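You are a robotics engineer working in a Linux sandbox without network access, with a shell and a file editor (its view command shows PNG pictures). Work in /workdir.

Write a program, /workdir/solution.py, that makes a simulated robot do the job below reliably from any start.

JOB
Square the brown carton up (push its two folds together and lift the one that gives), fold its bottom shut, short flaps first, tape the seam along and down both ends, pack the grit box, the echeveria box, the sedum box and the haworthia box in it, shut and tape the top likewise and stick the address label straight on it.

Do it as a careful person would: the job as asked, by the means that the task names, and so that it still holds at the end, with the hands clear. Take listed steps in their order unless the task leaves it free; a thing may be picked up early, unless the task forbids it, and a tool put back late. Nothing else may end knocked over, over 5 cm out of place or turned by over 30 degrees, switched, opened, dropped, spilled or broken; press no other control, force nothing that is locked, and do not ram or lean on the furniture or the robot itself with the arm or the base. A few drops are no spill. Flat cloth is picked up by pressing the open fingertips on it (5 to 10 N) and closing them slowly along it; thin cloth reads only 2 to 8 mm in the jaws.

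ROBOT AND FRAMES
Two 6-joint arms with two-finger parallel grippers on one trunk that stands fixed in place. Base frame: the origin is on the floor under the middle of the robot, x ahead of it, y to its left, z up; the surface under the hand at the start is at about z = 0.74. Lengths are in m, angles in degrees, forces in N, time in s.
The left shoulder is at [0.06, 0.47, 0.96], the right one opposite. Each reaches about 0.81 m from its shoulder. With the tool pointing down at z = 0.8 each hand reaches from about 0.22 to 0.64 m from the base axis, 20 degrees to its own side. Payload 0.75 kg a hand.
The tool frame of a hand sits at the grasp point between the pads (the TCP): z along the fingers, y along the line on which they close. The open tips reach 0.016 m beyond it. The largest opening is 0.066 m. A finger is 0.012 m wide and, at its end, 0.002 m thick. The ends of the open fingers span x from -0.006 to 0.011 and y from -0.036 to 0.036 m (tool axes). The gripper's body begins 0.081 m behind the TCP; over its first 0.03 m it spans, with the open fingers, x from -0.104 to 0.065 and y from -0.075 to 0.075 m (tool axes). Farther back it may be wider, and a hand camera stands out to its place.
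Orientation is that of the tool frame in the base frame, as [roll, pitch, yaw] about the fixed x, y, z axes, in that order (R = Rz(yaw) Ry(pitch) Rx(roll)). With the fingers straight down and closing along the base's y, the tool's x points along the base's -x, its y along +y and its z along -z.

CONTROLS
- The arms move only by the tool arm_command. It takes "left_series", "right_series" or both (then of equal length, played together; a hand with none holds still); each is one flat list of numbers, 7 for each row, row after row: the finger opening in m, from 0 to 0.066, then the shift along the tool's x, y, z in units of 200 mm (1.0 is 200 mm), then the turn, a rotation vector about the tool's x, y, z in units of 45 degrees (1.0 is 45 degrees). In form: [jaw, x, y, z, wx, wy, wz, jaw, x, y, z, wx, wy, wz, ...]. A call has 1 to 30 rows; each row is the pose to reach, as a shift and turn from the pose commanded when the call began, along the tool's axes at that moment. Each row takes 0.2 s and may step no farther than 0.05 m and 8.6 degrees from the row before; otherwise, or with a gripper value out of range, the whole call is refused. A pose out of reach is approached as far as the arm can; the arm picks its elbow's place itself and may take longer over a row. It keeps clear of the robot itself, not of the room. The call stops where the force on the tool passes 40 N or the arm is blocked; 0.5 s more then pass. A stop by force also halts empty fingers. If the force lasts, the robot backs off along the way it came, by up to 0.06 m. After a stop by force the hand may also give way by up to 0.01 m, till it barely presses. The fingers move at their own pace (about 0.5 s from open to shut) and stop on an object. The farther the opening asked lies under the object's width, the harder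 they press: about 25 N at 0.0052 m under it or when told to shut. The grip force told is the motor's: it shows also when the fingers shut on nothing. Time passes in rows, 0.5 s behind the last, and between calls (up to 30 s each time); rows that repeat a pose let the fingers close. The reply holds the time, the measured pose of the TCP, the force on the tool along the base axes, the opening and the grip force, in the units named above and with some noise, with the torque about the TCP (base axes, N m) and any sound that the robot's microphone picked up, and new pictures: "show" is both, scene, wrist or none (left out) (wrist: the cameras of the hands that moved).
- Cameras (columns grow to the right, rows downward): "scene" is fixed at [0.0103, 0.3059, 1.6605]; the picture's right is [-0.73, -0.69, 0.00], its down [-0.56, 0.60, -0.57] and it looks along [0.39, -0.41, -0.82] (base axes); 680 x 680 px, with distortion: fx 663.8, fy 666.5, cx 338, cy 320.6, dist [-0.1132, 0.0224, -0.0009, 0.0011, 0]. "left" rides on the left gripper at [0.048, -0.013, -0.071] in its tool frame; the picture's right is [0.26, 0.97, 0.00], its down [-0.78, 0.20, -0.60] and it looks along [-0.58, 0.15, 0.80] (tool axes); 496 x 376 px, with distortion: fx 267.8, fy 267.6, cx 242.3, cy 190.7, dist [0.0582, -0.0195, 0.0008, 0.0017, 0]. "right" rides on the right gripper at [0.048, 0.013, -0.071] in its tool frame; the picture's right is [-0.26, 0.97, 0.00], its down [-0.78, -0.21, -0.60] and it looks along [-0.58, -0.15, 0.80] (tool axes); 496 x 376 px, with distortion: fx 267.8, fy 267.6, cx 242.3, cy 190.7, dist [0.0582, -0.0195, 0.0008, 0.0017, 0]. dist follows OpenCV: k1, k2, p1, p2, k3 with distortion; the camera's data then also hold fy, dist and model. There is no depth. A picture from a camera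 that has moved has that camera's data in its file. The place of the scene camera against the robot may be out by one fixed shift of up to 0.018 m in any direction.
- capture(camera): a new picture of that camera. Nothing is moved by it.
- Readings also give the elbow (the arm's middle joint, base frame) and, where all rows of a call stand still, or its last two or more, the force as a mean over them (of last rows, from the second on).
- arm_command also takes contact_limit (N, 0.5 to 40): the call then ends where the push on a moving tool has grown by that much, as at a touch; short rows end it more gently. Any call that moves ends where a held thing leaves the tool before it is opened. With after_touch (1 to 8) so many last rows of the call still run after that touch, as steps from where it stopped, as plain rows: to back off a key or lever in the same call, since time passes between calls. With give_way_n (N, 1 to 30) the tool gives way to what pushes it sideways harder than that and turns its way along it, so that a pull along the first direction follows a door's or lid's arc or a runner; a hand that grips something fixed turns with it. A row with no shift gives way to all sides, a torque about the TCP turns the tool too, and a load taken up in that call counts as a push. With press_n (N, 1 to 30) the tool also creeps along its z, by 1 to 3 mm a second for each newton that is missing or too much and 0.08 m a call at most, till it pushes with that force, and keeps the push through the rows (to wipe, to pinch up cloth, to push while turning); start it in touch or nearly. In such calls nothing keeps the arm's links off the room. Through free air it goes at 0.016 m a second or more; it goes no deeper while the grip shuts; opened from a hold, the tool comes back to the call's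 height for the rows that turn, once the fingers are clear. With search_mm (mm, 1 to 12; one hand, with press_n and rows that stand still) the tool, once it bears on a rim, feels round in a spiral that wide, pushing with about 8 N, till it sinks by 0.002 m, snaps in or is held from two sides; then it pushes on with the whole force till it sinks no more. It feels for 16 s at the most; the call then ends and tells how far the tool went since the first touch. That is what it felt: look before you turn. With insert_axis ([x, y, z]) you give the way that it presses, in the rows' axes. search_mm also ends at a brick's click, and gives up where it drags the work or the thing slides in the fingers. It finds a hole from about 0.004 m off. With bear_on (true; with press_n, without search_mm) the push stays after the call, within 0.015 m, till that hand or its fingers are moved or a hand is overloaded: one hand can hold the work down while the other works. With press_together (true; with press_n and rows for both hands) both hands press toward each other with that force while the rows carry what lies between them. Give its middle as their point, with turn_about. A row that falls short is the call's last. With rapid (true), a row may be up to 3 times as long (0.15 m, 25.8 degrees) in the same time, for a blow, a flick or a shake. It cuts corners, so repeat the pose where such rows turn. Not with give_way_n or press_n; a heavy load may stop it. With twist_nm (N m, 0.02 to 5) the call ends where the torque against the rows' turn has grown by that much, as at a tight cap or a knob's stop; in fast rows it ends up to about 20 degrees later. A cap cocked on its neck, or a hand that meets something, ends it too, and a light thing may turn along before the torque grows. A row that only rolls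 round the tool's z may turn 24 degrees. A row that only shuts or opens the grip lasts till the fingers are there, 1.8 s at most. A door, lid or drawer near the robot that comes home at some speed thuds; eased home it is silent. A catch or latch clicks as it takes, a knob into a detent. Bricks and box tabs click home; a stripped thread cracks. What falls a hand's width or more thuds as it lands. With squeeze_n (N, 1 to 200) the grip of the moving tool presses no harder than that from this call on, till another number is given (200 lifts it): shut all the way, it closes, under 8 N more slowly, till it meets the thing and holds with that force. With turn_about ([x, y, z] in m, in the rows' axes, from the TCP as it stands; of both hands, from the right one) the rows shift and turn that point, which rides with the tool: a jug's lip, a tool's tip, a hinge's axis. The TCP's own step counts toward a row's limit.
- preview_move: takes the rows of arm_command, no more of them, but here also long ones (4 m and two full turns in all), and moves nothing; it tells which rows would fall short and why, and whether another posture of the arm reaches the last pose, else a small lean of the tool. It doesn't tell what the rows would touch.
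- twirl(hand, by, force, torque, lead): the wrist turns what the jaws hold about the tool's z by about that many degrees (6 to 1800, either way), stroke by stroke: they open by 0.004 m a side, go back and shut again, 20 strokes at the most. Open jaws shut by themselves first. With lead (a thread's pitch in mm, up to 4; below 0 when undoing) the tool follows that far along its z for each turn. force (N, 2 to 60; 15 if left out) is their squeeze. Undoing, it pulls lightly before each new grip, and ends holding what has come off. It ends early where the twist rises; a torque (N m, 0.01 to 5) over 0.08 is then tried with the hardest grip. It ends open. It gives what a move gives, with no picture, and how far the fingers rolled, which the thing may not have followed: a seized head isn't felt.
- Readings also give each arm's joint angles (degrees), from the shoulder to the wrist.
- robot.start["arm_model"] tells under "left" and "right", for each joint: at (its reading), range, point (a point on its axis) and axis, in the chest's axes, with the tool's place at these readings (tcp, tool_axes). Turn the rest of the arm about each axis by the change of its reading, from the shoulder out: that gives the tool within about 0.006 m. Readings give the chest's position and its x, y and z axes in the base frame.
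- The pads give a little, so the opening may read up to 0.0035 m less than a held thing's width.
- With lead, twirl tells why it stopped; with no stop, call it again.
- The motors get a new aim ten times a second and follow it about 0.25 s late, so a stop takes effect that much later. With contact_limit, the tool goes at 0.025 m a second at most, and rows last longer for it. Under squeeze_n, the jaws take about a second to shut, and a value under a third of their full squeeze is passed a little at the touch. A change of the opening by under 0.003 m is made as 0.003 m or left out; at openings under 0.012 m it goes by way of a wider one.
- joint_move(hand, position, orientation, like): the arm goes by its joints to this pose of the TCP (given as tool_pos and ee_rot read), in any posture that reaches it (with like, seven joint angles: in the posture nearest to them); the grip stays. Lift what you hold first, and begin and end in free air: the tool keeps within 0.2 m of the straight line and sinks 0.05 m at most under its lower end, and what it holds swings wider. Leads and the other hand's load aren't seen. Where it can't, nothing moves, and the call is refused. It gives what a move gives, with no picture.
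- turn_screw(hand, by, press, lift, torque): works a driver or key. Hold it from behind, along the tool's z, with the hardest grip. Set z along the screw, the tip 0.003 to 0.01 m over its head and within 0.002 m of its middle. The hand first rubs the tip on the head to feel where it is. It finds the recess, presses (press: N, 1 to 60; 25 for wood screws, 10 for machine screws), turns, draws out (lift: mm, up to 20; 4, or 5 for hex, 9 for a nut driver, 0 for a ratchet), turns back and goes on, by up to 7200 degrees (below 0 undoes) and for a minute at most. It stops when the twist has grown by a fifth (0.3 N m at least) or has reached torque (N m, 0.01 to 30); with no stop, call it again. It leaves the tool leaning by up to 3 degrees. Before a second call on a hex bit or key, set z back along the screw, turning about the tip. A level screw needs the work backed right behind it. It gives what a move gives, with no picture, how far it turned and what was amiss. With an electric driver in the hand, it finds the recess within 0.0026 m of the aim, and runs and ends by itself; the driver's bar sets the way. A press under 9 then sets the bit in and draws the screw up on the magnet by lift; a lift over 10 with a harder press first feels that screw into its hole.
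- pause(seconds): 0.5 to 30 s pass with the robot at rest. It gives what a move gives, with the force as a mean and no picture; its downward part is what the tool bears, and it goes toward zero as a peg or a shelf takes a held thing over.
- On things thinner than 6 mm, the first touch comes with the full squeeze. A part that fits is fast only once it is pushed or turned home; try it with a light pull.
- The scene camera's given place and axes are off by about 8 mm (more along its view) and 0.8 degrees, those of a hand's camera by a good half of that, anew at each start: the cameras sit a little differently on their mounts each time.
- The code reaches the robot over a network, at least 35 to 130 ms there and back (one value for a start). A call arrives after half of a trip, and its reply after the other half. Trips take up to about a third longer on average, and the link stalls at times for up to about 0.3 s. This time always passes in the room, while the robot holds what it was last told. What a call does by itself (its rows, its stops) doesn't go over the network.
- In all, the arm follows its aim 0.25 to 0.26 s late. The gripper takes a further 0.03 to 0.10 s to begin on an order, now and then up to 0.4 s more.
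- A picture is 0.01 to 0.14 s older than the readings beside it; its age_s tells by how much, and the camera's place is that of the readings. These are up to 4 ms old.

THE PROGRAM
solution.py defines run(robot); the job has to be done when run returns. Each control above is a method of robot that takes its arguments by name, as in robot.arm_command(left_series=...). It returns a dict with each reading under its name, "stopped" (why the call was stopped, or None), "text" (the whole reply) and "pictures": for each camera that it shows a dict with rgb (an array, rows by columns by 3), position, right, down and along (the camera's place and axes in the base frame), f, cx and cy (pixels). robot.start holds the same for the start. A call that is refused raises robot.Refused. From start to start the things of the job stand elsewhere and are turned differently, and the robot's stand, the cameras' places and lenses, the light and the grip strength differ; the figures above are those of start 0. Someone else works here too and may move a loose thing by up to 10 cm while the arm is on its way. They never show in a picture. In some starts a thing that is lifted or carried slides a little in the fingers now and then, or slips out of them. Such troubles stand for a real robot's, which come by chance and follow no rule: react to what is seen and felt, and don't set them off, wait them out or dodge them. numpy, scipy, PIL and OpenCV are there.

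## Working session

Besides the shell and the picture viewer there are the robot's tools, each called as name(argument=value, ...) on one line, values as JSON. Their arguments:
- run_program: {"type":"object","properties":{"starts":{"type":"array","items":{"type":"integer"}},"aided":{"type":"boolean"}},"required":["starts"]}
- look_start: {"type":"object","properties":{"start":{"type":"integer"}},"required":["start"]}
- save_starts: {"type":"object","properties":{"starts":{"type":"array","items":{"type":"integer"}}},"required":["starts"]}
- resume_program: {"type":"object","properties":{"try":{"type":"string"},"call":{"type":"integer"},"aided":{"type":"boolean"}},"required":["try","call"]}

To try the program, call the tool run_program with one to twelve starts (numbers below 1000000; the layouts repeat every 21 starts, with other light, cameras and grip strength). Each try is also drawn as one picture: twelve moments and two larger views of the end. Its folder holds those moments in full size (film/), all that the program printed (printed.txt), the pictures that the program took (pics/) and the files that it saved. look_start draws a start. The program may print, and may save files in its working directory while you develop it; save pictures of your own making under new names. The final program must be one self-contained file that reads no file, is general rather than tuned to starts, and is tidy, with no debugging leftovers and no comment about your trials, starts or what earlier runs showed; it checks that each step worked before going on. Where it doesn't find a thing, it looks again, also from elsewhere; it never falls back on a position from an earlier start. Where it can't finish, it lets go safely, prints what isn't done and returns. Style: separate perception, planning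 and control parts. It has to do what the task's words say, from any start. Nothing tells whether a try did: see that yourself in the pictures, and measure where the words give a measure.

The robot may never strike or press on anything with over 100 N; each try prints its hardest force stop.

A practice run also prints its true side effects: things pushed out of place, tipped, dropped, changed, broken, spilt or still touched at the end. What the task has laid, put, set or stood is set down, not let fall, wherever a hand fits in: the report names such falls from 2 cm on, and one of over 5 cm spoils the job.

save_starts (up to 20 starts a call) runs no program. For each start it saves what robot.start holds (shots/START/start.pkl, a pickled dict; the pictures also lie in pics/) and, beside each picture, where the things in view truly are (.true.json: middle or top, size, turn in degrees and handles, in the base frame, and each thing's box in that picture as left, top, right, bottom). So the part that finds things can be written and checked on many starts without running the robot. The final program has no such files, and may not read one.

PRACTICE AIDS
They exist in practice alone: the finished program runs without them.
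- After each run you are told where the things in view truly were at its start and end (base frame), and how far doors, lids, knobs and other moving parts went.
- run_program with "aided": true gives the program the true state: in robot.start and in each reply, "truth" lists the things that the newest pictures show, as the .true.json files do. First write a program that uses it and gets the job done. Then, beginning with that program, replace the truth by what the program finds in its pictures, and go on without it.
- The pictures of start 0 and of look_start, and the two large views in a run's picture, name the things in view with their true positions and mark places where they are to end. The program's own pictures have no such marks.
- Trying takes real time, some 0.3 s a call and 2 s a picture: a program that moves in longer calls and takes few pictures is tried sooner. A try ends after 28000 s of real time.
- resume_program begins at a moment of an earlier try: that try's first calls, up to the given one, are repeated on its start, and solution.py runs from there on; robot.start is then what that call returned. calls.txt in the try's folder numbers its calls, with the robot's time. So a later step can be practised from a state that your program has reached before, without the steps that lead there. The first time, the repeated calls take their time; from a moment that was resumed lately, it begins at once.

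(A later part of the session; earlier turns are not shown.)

```bash
cd /workdir; cat src/0_head.py src/1_geometry.py src/2a_camera.py
```

```text
"""Erect a flat carton, tape its bottom, pack four boxes, tape its top and label it.

Lengths are in m, angles in degrees, forces in N; places are in the base frame.
The file has five parts: geometry, perception, planning, control and the job.
"""
import copy
import itertools
import math
from dataclasses import dataclass, field, replace
from functools import cached_property, lru_cache

import cv2
import numpy as np
from scipy.spatial.distance import cdist
from scipy.spatial.transform import Rotation

HANDS = ("left", "right")
OTHER = {"left": "right", "right": "left"}
TABLE = 0.74
OPEN = 0.066
TIP = 0.016


class Failure(Exception):
    """A step that could not be done."""
# ----------------------------------------------------------------------------
# Geometry and arm kinematics
# ----------------------------------------------------------------------------

def vec(*values):
    return np.array(values, float)


UP = vec(0, 0, 1)


def norm(v):
    return float(np.linalg.norm(v))


def unit(v):
    v = np.asarray(v, float)
    return v / np.linalg.norm(v, axis=-1, keepdims=True)


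def sin(a):
    return math.sin(math.radians(a))


def cos(a):
    return math.cos(math.radians(a))


def wrap(a, period=360):
    return (a + period / 2) % period - period / 2


def heading(v):
    return math.degrees(math.atan2(v[1], v[0]))


def grid_points(*axes):
    return np.array(list(itertools.product(*axes)), float)


def rx(a):
    return np.array([[1, 0, 0], [0, cos(a), -sin(a)], [0, sin(a), cos(a)]])


def ry(a):
    return np.array([[cos(a), 0, sin(a)], [0, 1, 0], [-sin(a), 0, cos(a)]])


def rz(a):
    return np.array([[cos(a), -sin(a), 0], [sin(a), cos(a), 0], [0, 0, 1]])


def turn_of(R):
    return np.degrees(Rotation.from_matrix(R).as_rotvec())


def turned(v):
    return Rotation.from_rotvec(np.radians(v)).as_matrix()


def aim(yaw, lean, roll=0):
    """Tool pointing down, its tip leaned toward the azimuth `yaw`, rolled about itself."""
    return rz(yaw) @ ry(180 - lean) @ rz(roll)


def frame(z, y):
    """Axes with the given z, and y as near to the given y as can be."""
    z = unit(z)
    y = unit(y - z * np.dot(y, z))
    return np.column_stack([np.cross(y, z), y, z])


SIDE = {"left": -1, "right": 1}
SHOULDER = {"left": vec(0.06, 0.47, 0.96), "right": vec(0.06, -0.47, 0.96)}
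UPPER_ARM, FOREARM, HAND, ARM_BEND = 0.30594, 0.3, 0.2, 11.31
JOINT_LOW = vec(-175, -104, 16, -175, -105, -175)
JOINT_HIGH = vec(175, 70, 178, 175, 126, 175)


def forward(hand, q):
    """TCP, tool axes, elbow and wrist for the six joint angles."""
    side = SIDE[hand]
    base = rz(side * q[0])
    elbow = SHOULDER[hand] + base @ ry(q[1] + ARM_BEND)[:, 2] * UPPER_ARM
    fore = base @ ry(q[1] + q[2])
    wrist = elbow + fore[:, 2] * FOREARM
    R = fore @ rz(side * q[3]) @ ry(q[4]) @ rz(side * q[5])
    return wrist + R[:, 2] * HAND, R, elbow, wrist


def joint_axes(hand, q):
    """Direction of each joint's axis and a point on it."""
    side = SIDE[hand]
    _, R, elbow, wrist = forward(hand, q)
    base = rz(side * q[0])
    fore = base @ ry(q[1] + q[2])
    axes = [side * UP, base[:, 1], base[:, 1], side * fore[:, 2],
            (fore @ rz(side * q[3]))[:, 1], side * R[:, 2]]
    return np.array(axes), np.array([SHOULDER[hand]] * 2 + [elbow] + [wrist] * 3)


def inverse(hand, p, R, flipped=False):
    """Joint angles for a tool pose with either bend of the wrist; None if out of reach."""
    side = SIDE[hand]
    w = p - R[:, 2] * HAND - SHOULDER[hand]
    c = (w @ w - UPPER_ARM ** 2 - FOREARM ** 2) / (2 * UPPER_ARM * FOREARM)
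    if c > 1:
        return None
    bend = math.acos(max(c, -1))
    lift = (math.atan2(math.hypot(w[0], w[1]), w[2])
            - math.atan2(FOREARM * math.sin(bend), UPPER_ARM + FOREARM * math.cos(bend)))
    yaw, q2, q3 = heading(w), math.degrees(lift) - ARM_BEND, math.degrees(bend) + ARM_BEND
    M = (rz(yaw) @ ry(q2 + q3)).T @ R
    q4, q6 = heading(M[:, 2]), heading((-M[2, 0], M[2, 1]))
    q5 = math.degrees(math.acos(min(1, max(-1, M[2, 2]))))
    if flipped:
        q4, q5, q6 = wrap(q4 + 180), -q5, wrap(q6 + 180)
    return vec(side * yaw, q2, q3, side * q4, q5, side * q6)


def inverse_near(hand, p, R, near):
    """The joint angles that continue from `near` without a jump."""
    q = inverse(hand, p, R)
    if q is None:
        return None
    other = q * vec(1, 1, 1, 1, -1, 1) + vec(0, 0, 0, 180, 0, 180)
    return min((near + wrap(k - near) for k in (q, other)), key=lambda k: np.abs(k - near).sum())


def joint_margin(q):
    return -math.inf if q is None else float(min((q - JOINT_LOW).min(), (JOINT_HIGH - q).min()))


@dataclass
class Block:
    """A box in space: its middle, its axes and its three edge lengths."""
    centre: np.ndarray
    R: np.ndarray
    size: np.ndarray

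    @property
    def yaw(self):
        return heading(self.R[:, 0])

    def at(self, *local):
        return self.centre + self.R @ vec(*local)

    def way(self, *local):
        return self.R @ vec(*local)

    def corners(self):
        signs = np.array(list(itertools.product((-0.5, 0.5), repeat=3)))
        return self.centre + (signs * self.size) @ self.R.T

    def lattice(self, spacing=0.03):
        """Points that fill the box, no farther apart than this."""
        steps = [np.linspace(-s / 2, s / 2, 1 + math.ceil(s / spacing)) for s in self.size]
        return self.centre + grid_points(*steps) @ self.R.T

    def distance(self, points):
        """Signed distance of each point from the box."""
        d = np.abs((points - self.centre) @ self.R) - self.size / 2
        return np.linalg.norm(np.maximum(d, 0), axis=-1) + np.minimum(d.max(-1), 0)


@dataclass
class Goal:
    """A pose of the TCP, the opening of the fingers, and the force and torque to exert there."""
    p: np.ndarray
    R: np.ndarray
    jaw: float = None
    push: np.ndarray = field(default_factory=lambda: np.zeros(3))
    twist: np.ndarray = field(default_factory=lambda: np.zeros(3))

    def shifted(self, shift, **changes):
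        """The goal moved into free air, where it pushes on nothing."""
        return replace(Goal(self.p + shift, self.R, self.jaw), **changes)

    @property
    def tip(self):
        return self.p + self.R[:, 2] * TIP


def tip_goal(tip, R, jaw=None, push=(0, 0, 0)):
    """The goal that puts the middle between the fingertips at `tip`."""
    return Goal(tip - R[:, 2] * TIP, R, jaw, vec(*push))


def touch_goal(point, normal, R, force=0.0, jaw=0.0):
    """The goal where the fingertips bear on a face at `point`, against its normal."""
    across = R.T @ normal
    corner = vec(0.0025 - 0.006 * np.clip(4 * across[0], -1, 1),
                 0 if jaw else -0.002 * np.clip(4 * across[1], -1, 1), TIP)
    return Goal(point - R @ corner, R, jaw, -force * normal)
# ----------------------------------------------------------------------------
# Perception: cameras and self-calibration
# ----------------------------------------------------------------------------

TABLE_COLOUR = vec(-0.09, -0.2)


class View:
    """One undistorted picture; `p` and `R` hold its calibrated place, `free` its usable pixels."""

    def __init__(self, name, picture, joints=None):
        self.name, self.joints = name, joints
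        u, _, vt = np.linalg.svd(np.array([picture[k] for k in ("right", "down", "along")], float))
        self.told = np.array(picture["position"], float), u @ vt
        self.p, self.R = self.told
        self.K = np.array([[picture["f"], 0, picture["cx"]],
                           [0, picture.get("fy", picture["f"]), picture["cy"]], [0, 0, 1.0]])
        rgb, lens = np.asarray(picture["rgb"]), np.array(picture.get("dist", [0] * 5), float)
        self.rgb = cv2.undistort(rgb, self.K, lens)
        filled = cv2.undistort(np.full(rgb.shape[:2], 255, np.uint8), self.K, lens)
        self.free = cv2.erode(filled, np.ones((5, 5)), borderValue=0) == 255
        self.maps = {}

    def project(self, points):
        image = (points - self.p) @ (self.K @ self.R).T
        return np.clip(image[..., :2] / np.maximum(image[..., 2:], 1e-4), -3e4, 3e4)

    def bearings(self, pixels):
        """Unit rays in the camera's axes."""
        return unit(np.c_[pixels, np.ones(len(pixels))] @ np.linalg.inv(self.K).T)

    def sample(self, image, points):
        """The image's values where the points show; NaN where they are hidden or outside."""
        pixels = self.project(points).astype(np.float32).reshape(-1, 2)
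        rows = np.resize(pixels, (len(pixels) // 4096 + 1, min(len(pixels), 4096), 2))
        values = cv2.remap(image, rows, None, cv2.INTER_LINEAR, borderValue=(math.nan,) * 4)
        return values.reshape(-1, *image.shape[2:])[:len(pixels)].reshape(
            points.shape[:-1] + image.shape[2:])

    def without(self, hidden):
        """A copy in which these pixels count as hidden."""
        view = copy.copy(self)
        view.free, view.maps = self.free & ~hidden, {}
        view.colours = np.where(view.free[..., None], self.colours, np.float32("nan"))
        return view

    @cached_property
    def colours(self):
        """The logarithms of red to green, of blue to green, and of the brightness.
        The colour cast is taken out by means of the table."""
        red, green, blue = cv2.split(cv2.log(cv2.GaussianBlur(np.float32(self.rgb), (0, 0), 0.8) + 12))
        colours = cv2.merge([red - green, blue - green, (red + green + blue) / 3])
        colours[~self.free] = math.nan
        cast = (colours[::3, ::3, :2] - TABLE_COLOUR).reshape(-1, 2)
        cast = cast[(np.abs(cast) < (0.075, 0.11)).all(1)]
        if len(cast) > 500:
            colours[..., :2] -= np.median(cast, 0)
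        return colours


class Calibration:
    """The offsets of the joint readings and of the cameras' mounts.

    They are found by a bundle adjustment over features that several pictures share.
    """
    SLOTS = {"left": slice(6, 12), "right": slice(18, 24), "scene": slice(24, 30)}
    JOINTS = {"left": slice(0, 6), "right": slice(12, 18)}
    SPREAD = np.r_[np.tile([1.0, 0.3, 0.3, 3, 3, 3, 0.004, 0.004, 0.004, 0.25, 0.25, 0.25], 2),
                   [0.012] * 3, [0.8] * 3]

    def __init__(self):
        self.x = np.zeros(30)
        self.covariance = np.diag(self.SPREAD ** 2)
        self.landmarks = np.zeros((0, 3))

    def offsets(self, hand):
        return self.x[self.JOINTS[hand]]

    def place(self, view):
        """Give the view its true place; returns how that place varies with the unknowns."""
        p, R = view.told
        axes = np.eye(3)
        slope = np.zeros((6, 30))
        if view.name != "scene":
            q = view.joints + self.offsets(view.name)
            tcp_told, axes_told = forward(view.name, view.joints)[:2]
            tcp, axes = forward(view.name, q)[:2]
            change = axes @ axes_told.T
            p, R = tcp + change @ (p - tcp_told), R @ change.T
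            directions, points = joint_axes(view.name, q)
            slope[:, self.JOINTS[view.name]] = np.radians(
                np.c_[np.cross(directions, p - points), directions].T)
        mount = self.x[self.SLOTS[view.name]]
        view.p, view.R = p + axes @ mount[:3], R @ turned(axes @ mount[3:]).T
        slope[:, self.SLOTS[view.name]] = np.kron(np.diag([1, math.radians(1)]), axes)
        return slope

    def tool_spread(self, hand, q):
        """Standard error of the TCP's place at these joint angles."""
        directions, points = joint_axes(hand, q)
        slope = np.radians(np.cross(directions, forward(hand, q)[0] - points)).T
        block = self.covariance[self.JOINTS[hand], self.JOINTS[hand]]
        return math.sqrt(np.trace(slope @ block @ slope.T))

    def solve(self, views):
        marks = [find_features(view) for view in views]
        pairs = {(a, b): match_features(marks[a][1], marks[b][1])
                 for a in range(len(views)) for b in range(a)}
        for tolerance in (0.06, 0.01, 0.003):
            for view in views:
                self.place(view)
            tracks = link_features(views, marks, pairs, tolerance)
            if len(tracks) < 30:
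                return
            self.adjust(views, marks, tracks, coarse=tolerance > 0.005)

    def adjust(self, views, marks, tracks, coarse):
        seen_by = np.array([v for track in tracks for v, _ in track])
        point_of = np.array([k for k, track in enumerate(tracks) for _ in track])
        bearings = np.array([marks[v][0][i] for track in tracks for v, i in track])
        across = unit(np.cross(bearings, [0, 1, 0]))
        focal = np.array([views[v].K[0, 0] for v in seen_by])
        gauge = np.stack([across, np.cross(bearings, across)], 1) * focal[:, None, None]

        def per_point(values):
            total = np.zeros((len(tracks),) + values.shape[1:])
            np.add.at(total, point_of, values)
            return total

        points = None
        for step in range(14):
            slopes = np.array([self.place(view) for view in views])[seen_by]
            origins = np.array([view.p for view in views])[seen_by]
            planes = gauge @ np.array([view.R for view in views])[seen_by]
            if points is None:
                normal = planes.transpose(0, 2, 1) @ planes
                points = np.linalg.solve(per_point(normal) + np.eye(3),
                                         per_point(normal @ origins[..., None]))[..., 0]
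            rays = points[point_of] - origins
            depth = np.linalg.norm(rays, axis=1)[:, None, None]
            rays = unit(rays)[:, None, :]
            error = (planes * rays).sum(2, keepdims=True)
            miss = np.linalg.norm(error[..., 0], axis=1)
            weight = 1 / (1 + (miss / max(0.8, 30 * coarse * 0.6 ** step)) ** 2)[:, None, None]
            by_point = (planes - error * rays) / depth
            by_unknown = np.concatenate([-by_point, np.cross(planes, rays)], 2) @ slopes
            wp, wu = ((j * weight).transpose(0, 2, 1) for j in (by_point, by_unknown))
            soft = np.linalg.inv(per_point(wp @ by_point) + 100 * np.eye(3))
            link, pull = per_point(wu @ by_point), per_point(wp @ error)
            self.covariance = np.linalg.inv(
                (wu @ by_unknown).sum(0) - (link @ soft @ link.transpose(0, 2, 1)).sum(0)
                + np.diag(self.SPREAD ** -2))
            change = -self.covariance @ (((wu @ error).sum(0) - (link @ soft @ pull).sum(0))[:, 0]
                                         + self.x / self.SPREAD ** 2)
            self.x = self.x + change
            points = points - (soft @ (pull + link.transpose(0, 2, 1) @ change[:, None]))[..., 0]
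        sure = (per_point(1.0 * (miss < 1)) >= 3) & (np.trace(soft, axis1=1, axis2=2) < 0.004 ** 2)
        self.landmarks = points[sure]
        for view in views:
            self.place(view)


def find_features(view):
    """Bearings and descriptors of the picture's SIFT features."""
    sift = cv2.SIFT_create(contrastThreshold=0.015, enable_precise_upscale=True)
    keys, looks = sift.detectAndCompute(cv2.cvtColor(view.rgb, cv2.COLOR_RGB2GRAY),
                                        view.free.astype(np.uint8))
    if len(keys) < 2:
        return np.zeros((0, 3)), np.zeros((0, 128))
    return (view.bearings(np.array([key.pt for key in keys])),
            np.sqrt(looks / (looks.sum(1, keepdims=True) + 1e-9)))


def match_features(a, b):
    if min(len(a), len(b)) < 2:
        return np.zeros(0, int), np.zeros(0, int)
    likeness = a @ b.T
    mine, best = np.arange(len(a)), likeness.argmax(1)
    apart = np.sqrt(np.maximum(2 - 2 * np.partition(likeness, -2, axis=1)[:, -2:], 0))
    good = (likeness.argmax(0)[best] == mine) & (apart[:, 1] < 0.8 * apart[:, 0])
    return mine[good], best[good]


def link_features(views, marks, pairs, tolerance):
    """Chain the matches whose rays meet in the room into tracks of (view, feature)."""
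    parent = {}

    def root(key):
        while parent.setdefault(key, key) != key:
            key = parent[key]
        return key

    for (a, b), (i, j) in pairs.items():
        ray_a, ray_b = marks[a][0][i] @ views[a].R, marks[b][0][j] @ views[b].R
        base = views[b].p - views[a].p
        c = (ray_a * ray_b).sum(1)
        s = (ray_a @ base - c * (ray_b @ base)) / np.maximum(1 - c * c, 1e-9)
        t = s * c - ray_b @ base
        gap = np.linalg.norm(ray_a * s[:, None] - base - ray_b * t[:, None], axis=1)
        good = (np.minimum(s, t) > 0.08) & (np.maximum(s, t) < 2) & (gap < tolerance * (s + t))
        i, j = i[good], j[good]
        if tolerance > 0.02 and len(i) >= 10:
            flat = [m[:, :2] / m[:, 2:] for m in (marks[a][0][i], marks[b][0][j])]
            fits = cv2.findEssentialMat(*flat, np.eye(3), cv2.RANSAC, 0.999, 0.004)[1]
            fits = np.zeros(len(i), bool) if fits is None else fits.ravel() > 0
            i, j = i[fits], j[fits]
        if len(i) >= (10 if tolerance > 0.02 else 4):
            for x, y in zip(i, j):
                parent[root((a, x))] = root((b, y))
    tracks = {}
    for key in list(parent):
        tracks.setdefault(root(key), []).append(key)
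    return [t for t in tracks.values() if len({v for v, _ in t}) > 0.8 * len(t)]
```

```bash
cd /workdir; cat src/2b_things.py src/2c_matching.py src/2d_finding.py
```

```text
# ----------------------------------------------------------------------------
# Perception: the things of the job
# ----------------------------------------------------------------------------

LENGTH, WIDTH, HEIGHT, FLAP, CARD = 0.22, 0.15, 0.096, 0.075, 0.0035
BOX_SIZES = {"grit": vec(0.075, 0.045, 0.032), "echeveria": vec(0.085, 0.05, 0.04),
             "sedum": vec(0.085, 0.05, 0.04), "haworthia": vec(0.085, 0.05, 0.04)}
BOX_COLOURS = {"grit": "white", "echeveria": "green", "sedum": "yellow", "haworthia": "pink"}
FLAT = vec(LENGTH + WIDTH, HEIGHT + 2 * FLAP, 0.009)
FEEDER, LABEL = vec(0.12, 0.118, 0.075), vec(0.07, 0.1, 0)
GUN, ROLLER, GUN_GRIP = vec(0.307, 0.125, 0.058), vec(0.1415, -0.0505, 0), vec(-0.046, -0.017, -0.002)
RING = np.array([(cos(a), sin(a), 0) for a in range(0, 360, 12)])
GUN_ROLL = np.vstack([vec(0.037, 0.0092, z) + 0.054 * RING for z in (-0.019, 0.024)])
GUN_HUB = vec(0.037, 0.0092, 0.024) + 0.0362 * RING
GUN_HANDLE = np.vstack([Block(vec(-0.0853, -0.017, -0.0014), np.eye(3),
                              vec(0.1265, 0.013, 0.03) + 0.006 * axis).corners()
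                        for axis in np.eye(3)])
RIGHT, FAR, LEFT, NEAR = range(4)


def standing_at(pose, size):
    """The block that stands on the table at a pose of x, y and yaw."""
    return Block(vec(pose[0], pose[1], TABLE + size[2] / 2), rz(pose[2]), size)


def pose_of(block):
    return vec(block.centre[0], block.centre[1], block.yaw)


def is_near(a, b, shift, turn):
    return norm(a[:2] - b[:2]) < shift and abs(wrap(a[2] - b[2])) < turn


def feeder_of(label):
    return standing_at((*label.at(0, 0.0335, 0)[:2], label.yaw), FEEDER)


def gun_blocks(gun):
    """The gun's handle, nose and roll."""
    parts = [((-0.085, -0.017), 0, (0.137, 0.022)), ((0.09, -0.035), 0, (0.13, 0.055))]
    parts += [((0.037, 0.009), turn, (0.106, 0.03)) for turn in range(0, 180, 30)]
    return [Block(gun.at(*at, 0), gun.R @ rz(turn), vec(*size, GUN[2])) for at, turn, size in parts]


@dataclass(frozen=True)
class Carton:
    """The opened carton: "lying" with a mouth toward the robot, "bottom up" or "upright"."""
    stance: str
    pose: np.ndarray                    # x, y and yaw of its middle
    skew: float = 0.0                   # how far its end walls are from square
    flaps: tuple = (0, 0, 0, 0)         # how far each flap round the mouth leans in

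    @property
    def depth(self):
        return HEIGHT + (0.004 if self.stance == "upright" else FLAP)

    @cached_property
    def rim(self):
        """The middle of the mouth, with x along the long walls and z out of the mouth."""
        x, y, yaw = self.pose
        if self.stance != "lying":
            return Block(vec(x, y, TABLE + self.depth), rz(yaw), np.zeros(3))
        R = rz(yaw) @ rx(90)
        middle = vec(x, y, TABLE + 0.003 + WIDTH / 2 * cos(self.skew))
        return Block(middle + R[:, 2] * HEIGHT / 2, R, np.zeros(3))

    def with_flaps(self, angles):
        return replace(self, flaps=tuple(angles.get(side, self.flaps[side]) for side in range(4)))

    def plates(self):
        """The four walls, then the four flaps round the mouth."""
        walls, flaps = [], []
        for side, lean in enumerate(self.flaps):
            short = side in (RIGHT, LEFT)
            axes = self.rim.R @ rz(90 * side + self.skew * short)
            out = self.rim.R @ rz(90 * side + self.skew * (not short))[:, 0]
            hinge = self.rim.centre + out * (LENGTH if short else WIDTH) / 2
            span = WIDTH if short else LENGTH
            walls.append(Block(hinge - axes[:, 2] * self.depth / 2, axes,
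                               vec(CARD, span + CARD, self.depth)))
            axes = axes @ ry(-lean)
            flaps.append(Block(hinge + axes[:, 2] * FLAP / 2, axes, vec(CARD, span - CARD, FLAP)))
        return walls + flaps
# ----------------------------------------------------------------------------
# Perception: matching shapes to pictures
# ----------------------------------------------------------------------------

# A colour is a stretch in the plane of View.colours, from its pale to its deep end, and a width.
COLOURS = {"table": ((-0.06, -0.13), (-0.11, -0.27), 0.06),
           "card": ((0.06, -0.27), (0.34, -0.5), 0.08),
           "white": ((0.0, 0.0), (0.05, -0.12), 0.05),
           "green": ((-0.17, -0.38), (-0.32, -0.64), 0.06),
           "yellow": ((-0.01, -0.29), (0.15, -1.2), 0.075),
           "pink": ((0.13, 0.02), (0.5, -0.03), 0.08),
           "red": ((0.65, -0.08), (1.3, -0.25), 0.22),
           "orange": ((0.33, -0.62), (0.6, -1.05), 0.14)}


def likeness(view, colour):
    """How well each pixel has the colour, from 0 to 1; NaN where it is hidden."""
    if colour not in view.maps:
        pale, deep, width = COLOURS[colour]
        along = np.float32(deep) - np.float32(pale)
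        off = view.colours[..., :2] - np.float32(pale)
        off -= np.clip(off @ along / (along @ along), 0, 1)[..., None] * along
        view.maps[colour] = 1 / (1 + ((off ** 2).sum(-1) / width ** 2) ** 2)
        if colour == "white":
            brightness = view.colours[..., 2]
            table = np.median(np.r_[brightness[likeness(view, "table") > 0.5], 5])
            view.maps[colour] *= np.clip((brightness - min(table, 5.25)) / 0.2, 0, 1)
    return view.maps[colour]


def placed(poses, points):
    """The points of a shape for each pose of x, y and yaw on the table."""
    poses = np.reshape(poses, (-1, 1, 3))
    flat = (poses[..., 0] + 1j * poses[..., 1]
            + np.exp(1j * np.radians(poses[..., 2])) * (points[:, 0] + 1j * points[:, 1]))
    return np.stack([flat.real, flat.imag, np.broadcast_to(TABLE + points[:, 2], flat.shape)], -1)


def seen_mean(samples):
    """The mean over the views that show each point, drawn to 0 where few do."""
    total = count = 0
    for values in samples:
        total, count = total + np.nan_to_num(values), count + np.isfinite(values)
    return total / (count + 0.3)


def colour_share(views, colour, poses, points):
    """For each pose, the share of the points that show in the colour."""
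    points = placed(poses, points)
    return seen_mean(view.sample(likeness(view, colour), points) for view in views).mean(-1)


def edge_contrast(views, size, poses, reach):
    """For each pose, how clearly all four edges of a block's top face show, from 0 to 1."""
    half = vec(size[0], size[1], 0) / 2
    sides = np.array([[rz(turn) @ vec(1, t, 0) * half + size[2] * UP + rz(turn)[:, 0] * offset
                       for turn in (0, 90, 180, 270) for t in np.linspace(-0.8, 0.8, 6)]
                      for offset in (-reach, reach)])
    inner, outer = placed(poses, sides[0]), placed(poses, sides[1])

    def contrast(view):
        step = view.sample(view.colours, inner) - view.sample(view.colours, outer)
        step = np.sqrt(step ** 2 @ np.float32([1, 1, 0.6]))
        return step / (step + 0.2)

    sides = seen_mean(map(contrast, views)).reshape(len(inner), 4, -1).mean(-1)
    return np.sqrt(sides + 0.02).mean(-1) ** 2


def silhouette(view, solids):
    """The pixels that convex solids cover, each given by its corners."""
    mask = np.zeros(view.free.shape, np.uint8)
    for corners in solids:
        depth = ((corners - view.p) @ view.R[2] - 0.015)[:, None]
        ahead = depth[:, 0] > 0
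        if ahead.any():
            if not ahead.all():
                a, b, da, db = corners[ahead, None], corners[~ahead], depth[ahead, None], depth[~ahead]
                corners = np.vstack([a[:, 0], *(a + (b - a) * da / (da - db))])
            cv2.fillConvexPoly(mask, cv2.convexHull(np.int32(16 * view.project(corners))), 1, shift=4)
    return mask


def total(image, mask):
    return cv2.mean(image, mask)[0] * cv2.countNonZero(mask)


def climb(score, start, steps, halvings=4):
    """The values near `start` with the highest score, by a pattern search."""
    best = np.array(start, float)
    height = score(best)
    for moves in (np.diag(steps) / 2 ** k for k in range(halvings + 1)):
        for _ in range(12):
            before = best
            for move in moves:
                for trial in (best + move, best - move):
                    if (value := score(trial)) > height:
                        best, height = trial, value
                        break
            if best is before:
                break
            while (value := score(2 * best - before)) > height:
                before, best, height = best, 2 * best - before, value
    return best


def poses_round(centre, reach, step, yaws):
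    offsets = np.arange(-round(reach / step), round(reach / step) + 1) * step
    return grid_points(centre[0] + offsets, centre[1] + offsets, yaws)


def leading(poses, scores, count):
    order = np.argsort(-scores)[:count]
    return poses[order], scores[order]


def facing(views, point, count=8):
    """The views that show the point from nearest."""
    shown = [view for view in views if np.isfinite(view.sample(view.colours, point[None])).all()]
    return sorted(shown, key=lambda view: norm(view.p - point) / view.K[0, 0])[:count] or views
# ----------------------------------------------------------------------------
# Perception: finding the things
#
# Each finder returns the thing and its sureness, which is over 1 where it truly shows.
# ----------------------------------------------------------------------------

def find_table(views):
    """The table, by its near, left and right edges."""
    def edge(steps, points):
        shown = seen_mean(view.sample(likeness(view, "table"), points) for view in views)
        return steps[np.argmax(np.cumsum(np.percentile(shown, 70, axis=1) - 0.35))]

    xs, ys = np.arange(0.4, 0.15, -0.005), np.arange(0.2, 0.9, 0.005)
    near = edge(xs, grid_points(xs, np.linspace(-0.6, 0.3, 60), [TABLE]).reshape(len(xs), -1, 3))
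    left, right = (side * edge(ys, grid_points(side * ys, np.linspace(0.36, 0.66, 30), [TABLE])
                               [:, [1, 0, 2]].reshape(len(ys), -1, 3)) for side in (1, -1))
    return Block(vec(near + 0.35, (left + right) / 2, TABLE - 0.5), np.eye(3),
                 vec(0.7, left - right, 1))


def fit_top(views, size, poses, weights=1.0):
    """The pose near one of these at which a block's top face shows best, and its contrast."""
    pose = poses[np.argmax(edge_contrast(views, size, poses, 0.005) * weights)]
    for reach in (0.003, 0.0015):
        pose = climb(lambda pose: edge_contrast(views, size, pose, reach)[0], pose,
                     (reach, reach, 1000 * reach), 2)
    return pose, edge_contrast(views, size, pose, 0.003)[0]


def find_box(views, poses, colour, size):
    inside = Block(size[2] * 0.6 * UP, np.eye(3), size * vec(0.75, 0.6, 0.5)).lattice(0.03)
    poses, shares = leading(poses, colour_share(views, colour, poses, inside), 2500)
    if len(views) > 8:
        views = facing(views, standing_at(poses[0], size).centre)
    pose, contrast = fit_top(views, size, poses, shares + 0.3)
    share = colour_share(views, colour, pose, inside)[0]
    return standing_at(pose, size), contrast / 0.42 * (0.85 + min(share, 0.4))


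def find_label(views, poses, height):
    """The white label at this height; on its dark feeder, its y points away from its free end."""
    white = grid_points((-0.027, 0.027), (-0.044, -0.01, 0.025), [height])
    dark = grid_points((-0.048, 0.048), (0, 0.035, 0.07), [height])
    shares = colour_share(views, "white", poses, white) - sum(
        colour_share(views, colour, poses, dark) for colour in ("white", "table"))
    poses, shares = leading(poses, shares, 1500)
    views = facing(views, vec(*poses[0][:2], TABLE + height))
    pose, contrast = fit_top(views, vec(*LABEL[:2], height), poses, np.maximum(shares, 0) + 0.1)
    return Block(vec(*pose[:2], TABLE + height), rz(pose[2]), LABEL), contrast / 0.42


def fit_card(views, model, starts, steps):
    """The values, near one of the starts, for which the model's blocks best cover the card."""
    evidence = [np.nan_to_num(1.3 * likeness(view, "card") - 0.7 * likeness(view, "table") - 0.3)
                for view in views]

    def masks(values):
        solids = [block.corners() for block in model(values)]
        return [silhouette(view, solids) for view in views]

    def score(values):
        return sum(map(total, evidence, masks(values)))

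    values = climb(score, max(starts, key=score), steps)
    area = sum(np.count_nonzero(mask & view.free) for mask, view in zip(masks(values), views))
    return values, score(values) / (0.6 * area + 1000)


def find_flat(views, poses):
    inside = grid_points(np.linspace(-0.17, 0.17, 5), np.linspace(-0.11, 0.11, 4), [FLAT[2]])
    starts = leading(poses, colour_share(views, "card", poses, inside), 20)[0]
    pose, sureness = fit_card(facing(views, vec(*starts[0][:2], TABLE)),
                              lambda pose: [standing_at(pose, FLAT)], starts, (0.008, 0.008, 3))
    return standing_at((*pose[:2], wrap(pose[2] + 80, 180) - 80), FLAT), sureness


def find_carton(views, carton, free_flaps=(), rigid=False):
    """The opened carton, within a hand's width of where it is thought to be."""
    def shaped(values):
        changed = replace(carton, pose=values[:3], skew=carton.skew if rigid else values[3])
        return changed.with_flaps(dict(zip(free_flaps, np.minimum(values[4:], 90))))

    centred = replace(carton, pose=np.zeros(3)).plates()
    inside = np.vstack([plate.lattice(0.12) for plate in centred]) * vec(0.9, 0.9, 1) - TABLE * UP
    poses = poses_round(carton.pose, 0.12, 0.015, carton.pose[2] + np.arange(-30, 31, 10))
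    poses = [carton.pose, *leading(poses, colour_share(views, "card", poses, inside), 20)[0]]
    shape = [] if rigid else [carton.skew] + [carton.flaps[side] for side in free_flaps]
    values, sureness = fit_card(views, lambda values: shaped(values).plates(),
                                [np.r_[pose, shape] for pose in poses],
                                [0.006, 0.006, 3, 4, 8, 8, 8, 8][:3 + len(shape)])
    return shaped(values), sureness


def fit_gun(views, model, start, steps):
    """The gun of the model whose red and orange parts best cover such pixels."""
    evidence = [[np.nan_to_num(likeness(view, colour) - 0.4) for colour in ("red", "orange")]
                for view in views]

    def masks(gun, view):
        roll, hub, handle = (gun.centre + part @ gun.R.T for part in (GUN_ROLL, GUN_HUB, GUN_HANDLE))
        red = silhouette(view, [handle, hub] if (view.p - hub[0]) @ gun.R[:, 2] > 0 else [handle])
        return red, cv2.subtract(silhouette(view, [roll]), red)

    def score(gun):
        return sum(sum(map(total, images, masks(gun, view))) for images, view in zip(evidence, views))

    gun = model(climb(lambda values: score(model(values)), start, steps))
    area = sum(np.count_nonzero(sum(masks(gun, view)) & view.free) for view in views)
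    return gun, score(gun) / (0.25 * area + 200)


def find_gun(views, poses):
    red = np.vstack([grid_points(np.linspace(-0.145, -0.045, 5), [-0.017], [0.04]),
                     vec(0.037, 0.009, 0.053) + 0.026 * RING[::6]])
    start = poses[np.argmax(colour_share(views, "red", poses, red))]
    return fit_gun(facing(views, vec(*start[:2], TABLE + GUN[2]), 4),
                   lambda pose: standing_at(pose, GUN), start, (0.006, 0.006, 4))


def find_held_gun(view, tool, held):
    """The gun in the tool's axes; between flat fingers it can only shift, and droop."""
    def model(values):
        R = held.R @ ry(values[3])
        centre = held.at(*GUN_GRIP) + R @ (values[:3] - GUN_GRIP)
        return Block(tool.p + tool.R @ centre, tool.R @ R, GUN)

    gun, sureness = fit_gun([view], model, np.zeros(4), (0.004, 0.002, 0.003, 3))
    return Block((gun.centre - tool.p) @ tool.R, tool.R.T @ gun.R, GUN), sureness


class Scene:
    """What is known of the table and of the things on it."""
    GRIDS = {"flat": (0.015, 180, 7.5), "gun": (0.012, 360, 7.5), "label": (0.008, 360, 10)}

    def __init__(self):
        self.table = None
        self.things = {}
        self.carton = None

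    def blocks(self, *without):
        blocks = [block for name, block in self.things.items() if name not in without]
        if "label" in self.things and "feeder" not in without:
            blocks.append(feeder_of(self.things["label"]))
        if self.carton and "carton" not in without:
            blocks += self.carton.plates()
        return blocks

    def search(self, name, views, poses):
        if name == "flat":
            return find_flat(views, poses)
        if name == "gun":
            return find_gun(views, poses)
        if name == "label":
            return find_label(views, poses, FEEDER[2])
        size = self.things[name].size if name in self.things else BOX_SIZES[name]
        return find_box(views, poses, BOX_COLOURS[name], size)

    def find(self, name, views, reach=None):
        """Search the free table for a thing, or only so far round its last place."""
        step, period, turn = self.GRIDS.get(name, (0.008, 180, 15))
        centre = self.things[name].centre if reach else vec(0.5, -0.15)
        places = poses_round(centre, reach or 0.68, step, [TABLE - 0.1])
        places = places[(self.table.distance(places) < 0) & (places[:, 0] < 0.72)]
        for block in self.blocks(name, "feeder" if name == "label" else name):
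            places = places[block.distance(places * vec(1, 1, 0) + block.centre[2] * UP) > 0.012]
        yaws = np.arange(0, period, turn)
        poses = np.c_[np.repeat(places[:, :2], len(yaws), 0), np.tile(yaws, len(places))]
        block, sureness = self.search(name, views, poses) if len(poses) else (None, 0)
        if sureness > 1:
            self.things[name] = block
        return sureness > 1

    def refit(self, name, views):
        """The thing close to its known place, and its sureness."""
        known = self.things[name]
        return self.search(name, views, poses_round(known.centre, 0.012, 0.004,
                                                    known.yaw + np.arange(-12, 13, 6)))

    def uncluttered(self, views):
        """The views without the carton, which may hide other things."""
        solids = [plate.corners() for plate in self.carton.plates()] if self.carton else []
        return [view.without(silhouette(view, solids) > 0) for view in views]

    def update(self, views):
        """Search anew for what no longer shows where it was."""
        views = self.uncluttered(views)
        for name, known in self.things.items():
            shown = sum(np.isfinite(view.sample(view.colours, known.corners())[:, 0]) for view in views)
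            if shown.min() > 0 and name != "flat":
                block, sureness = self.refit(name, views)
                if sureness < 1:
                    self.find(name, views, 0.13)
                elif not is_near(pose_of(block), pose_of(known), 0.005, 5):
                    self.things[name] = block
```

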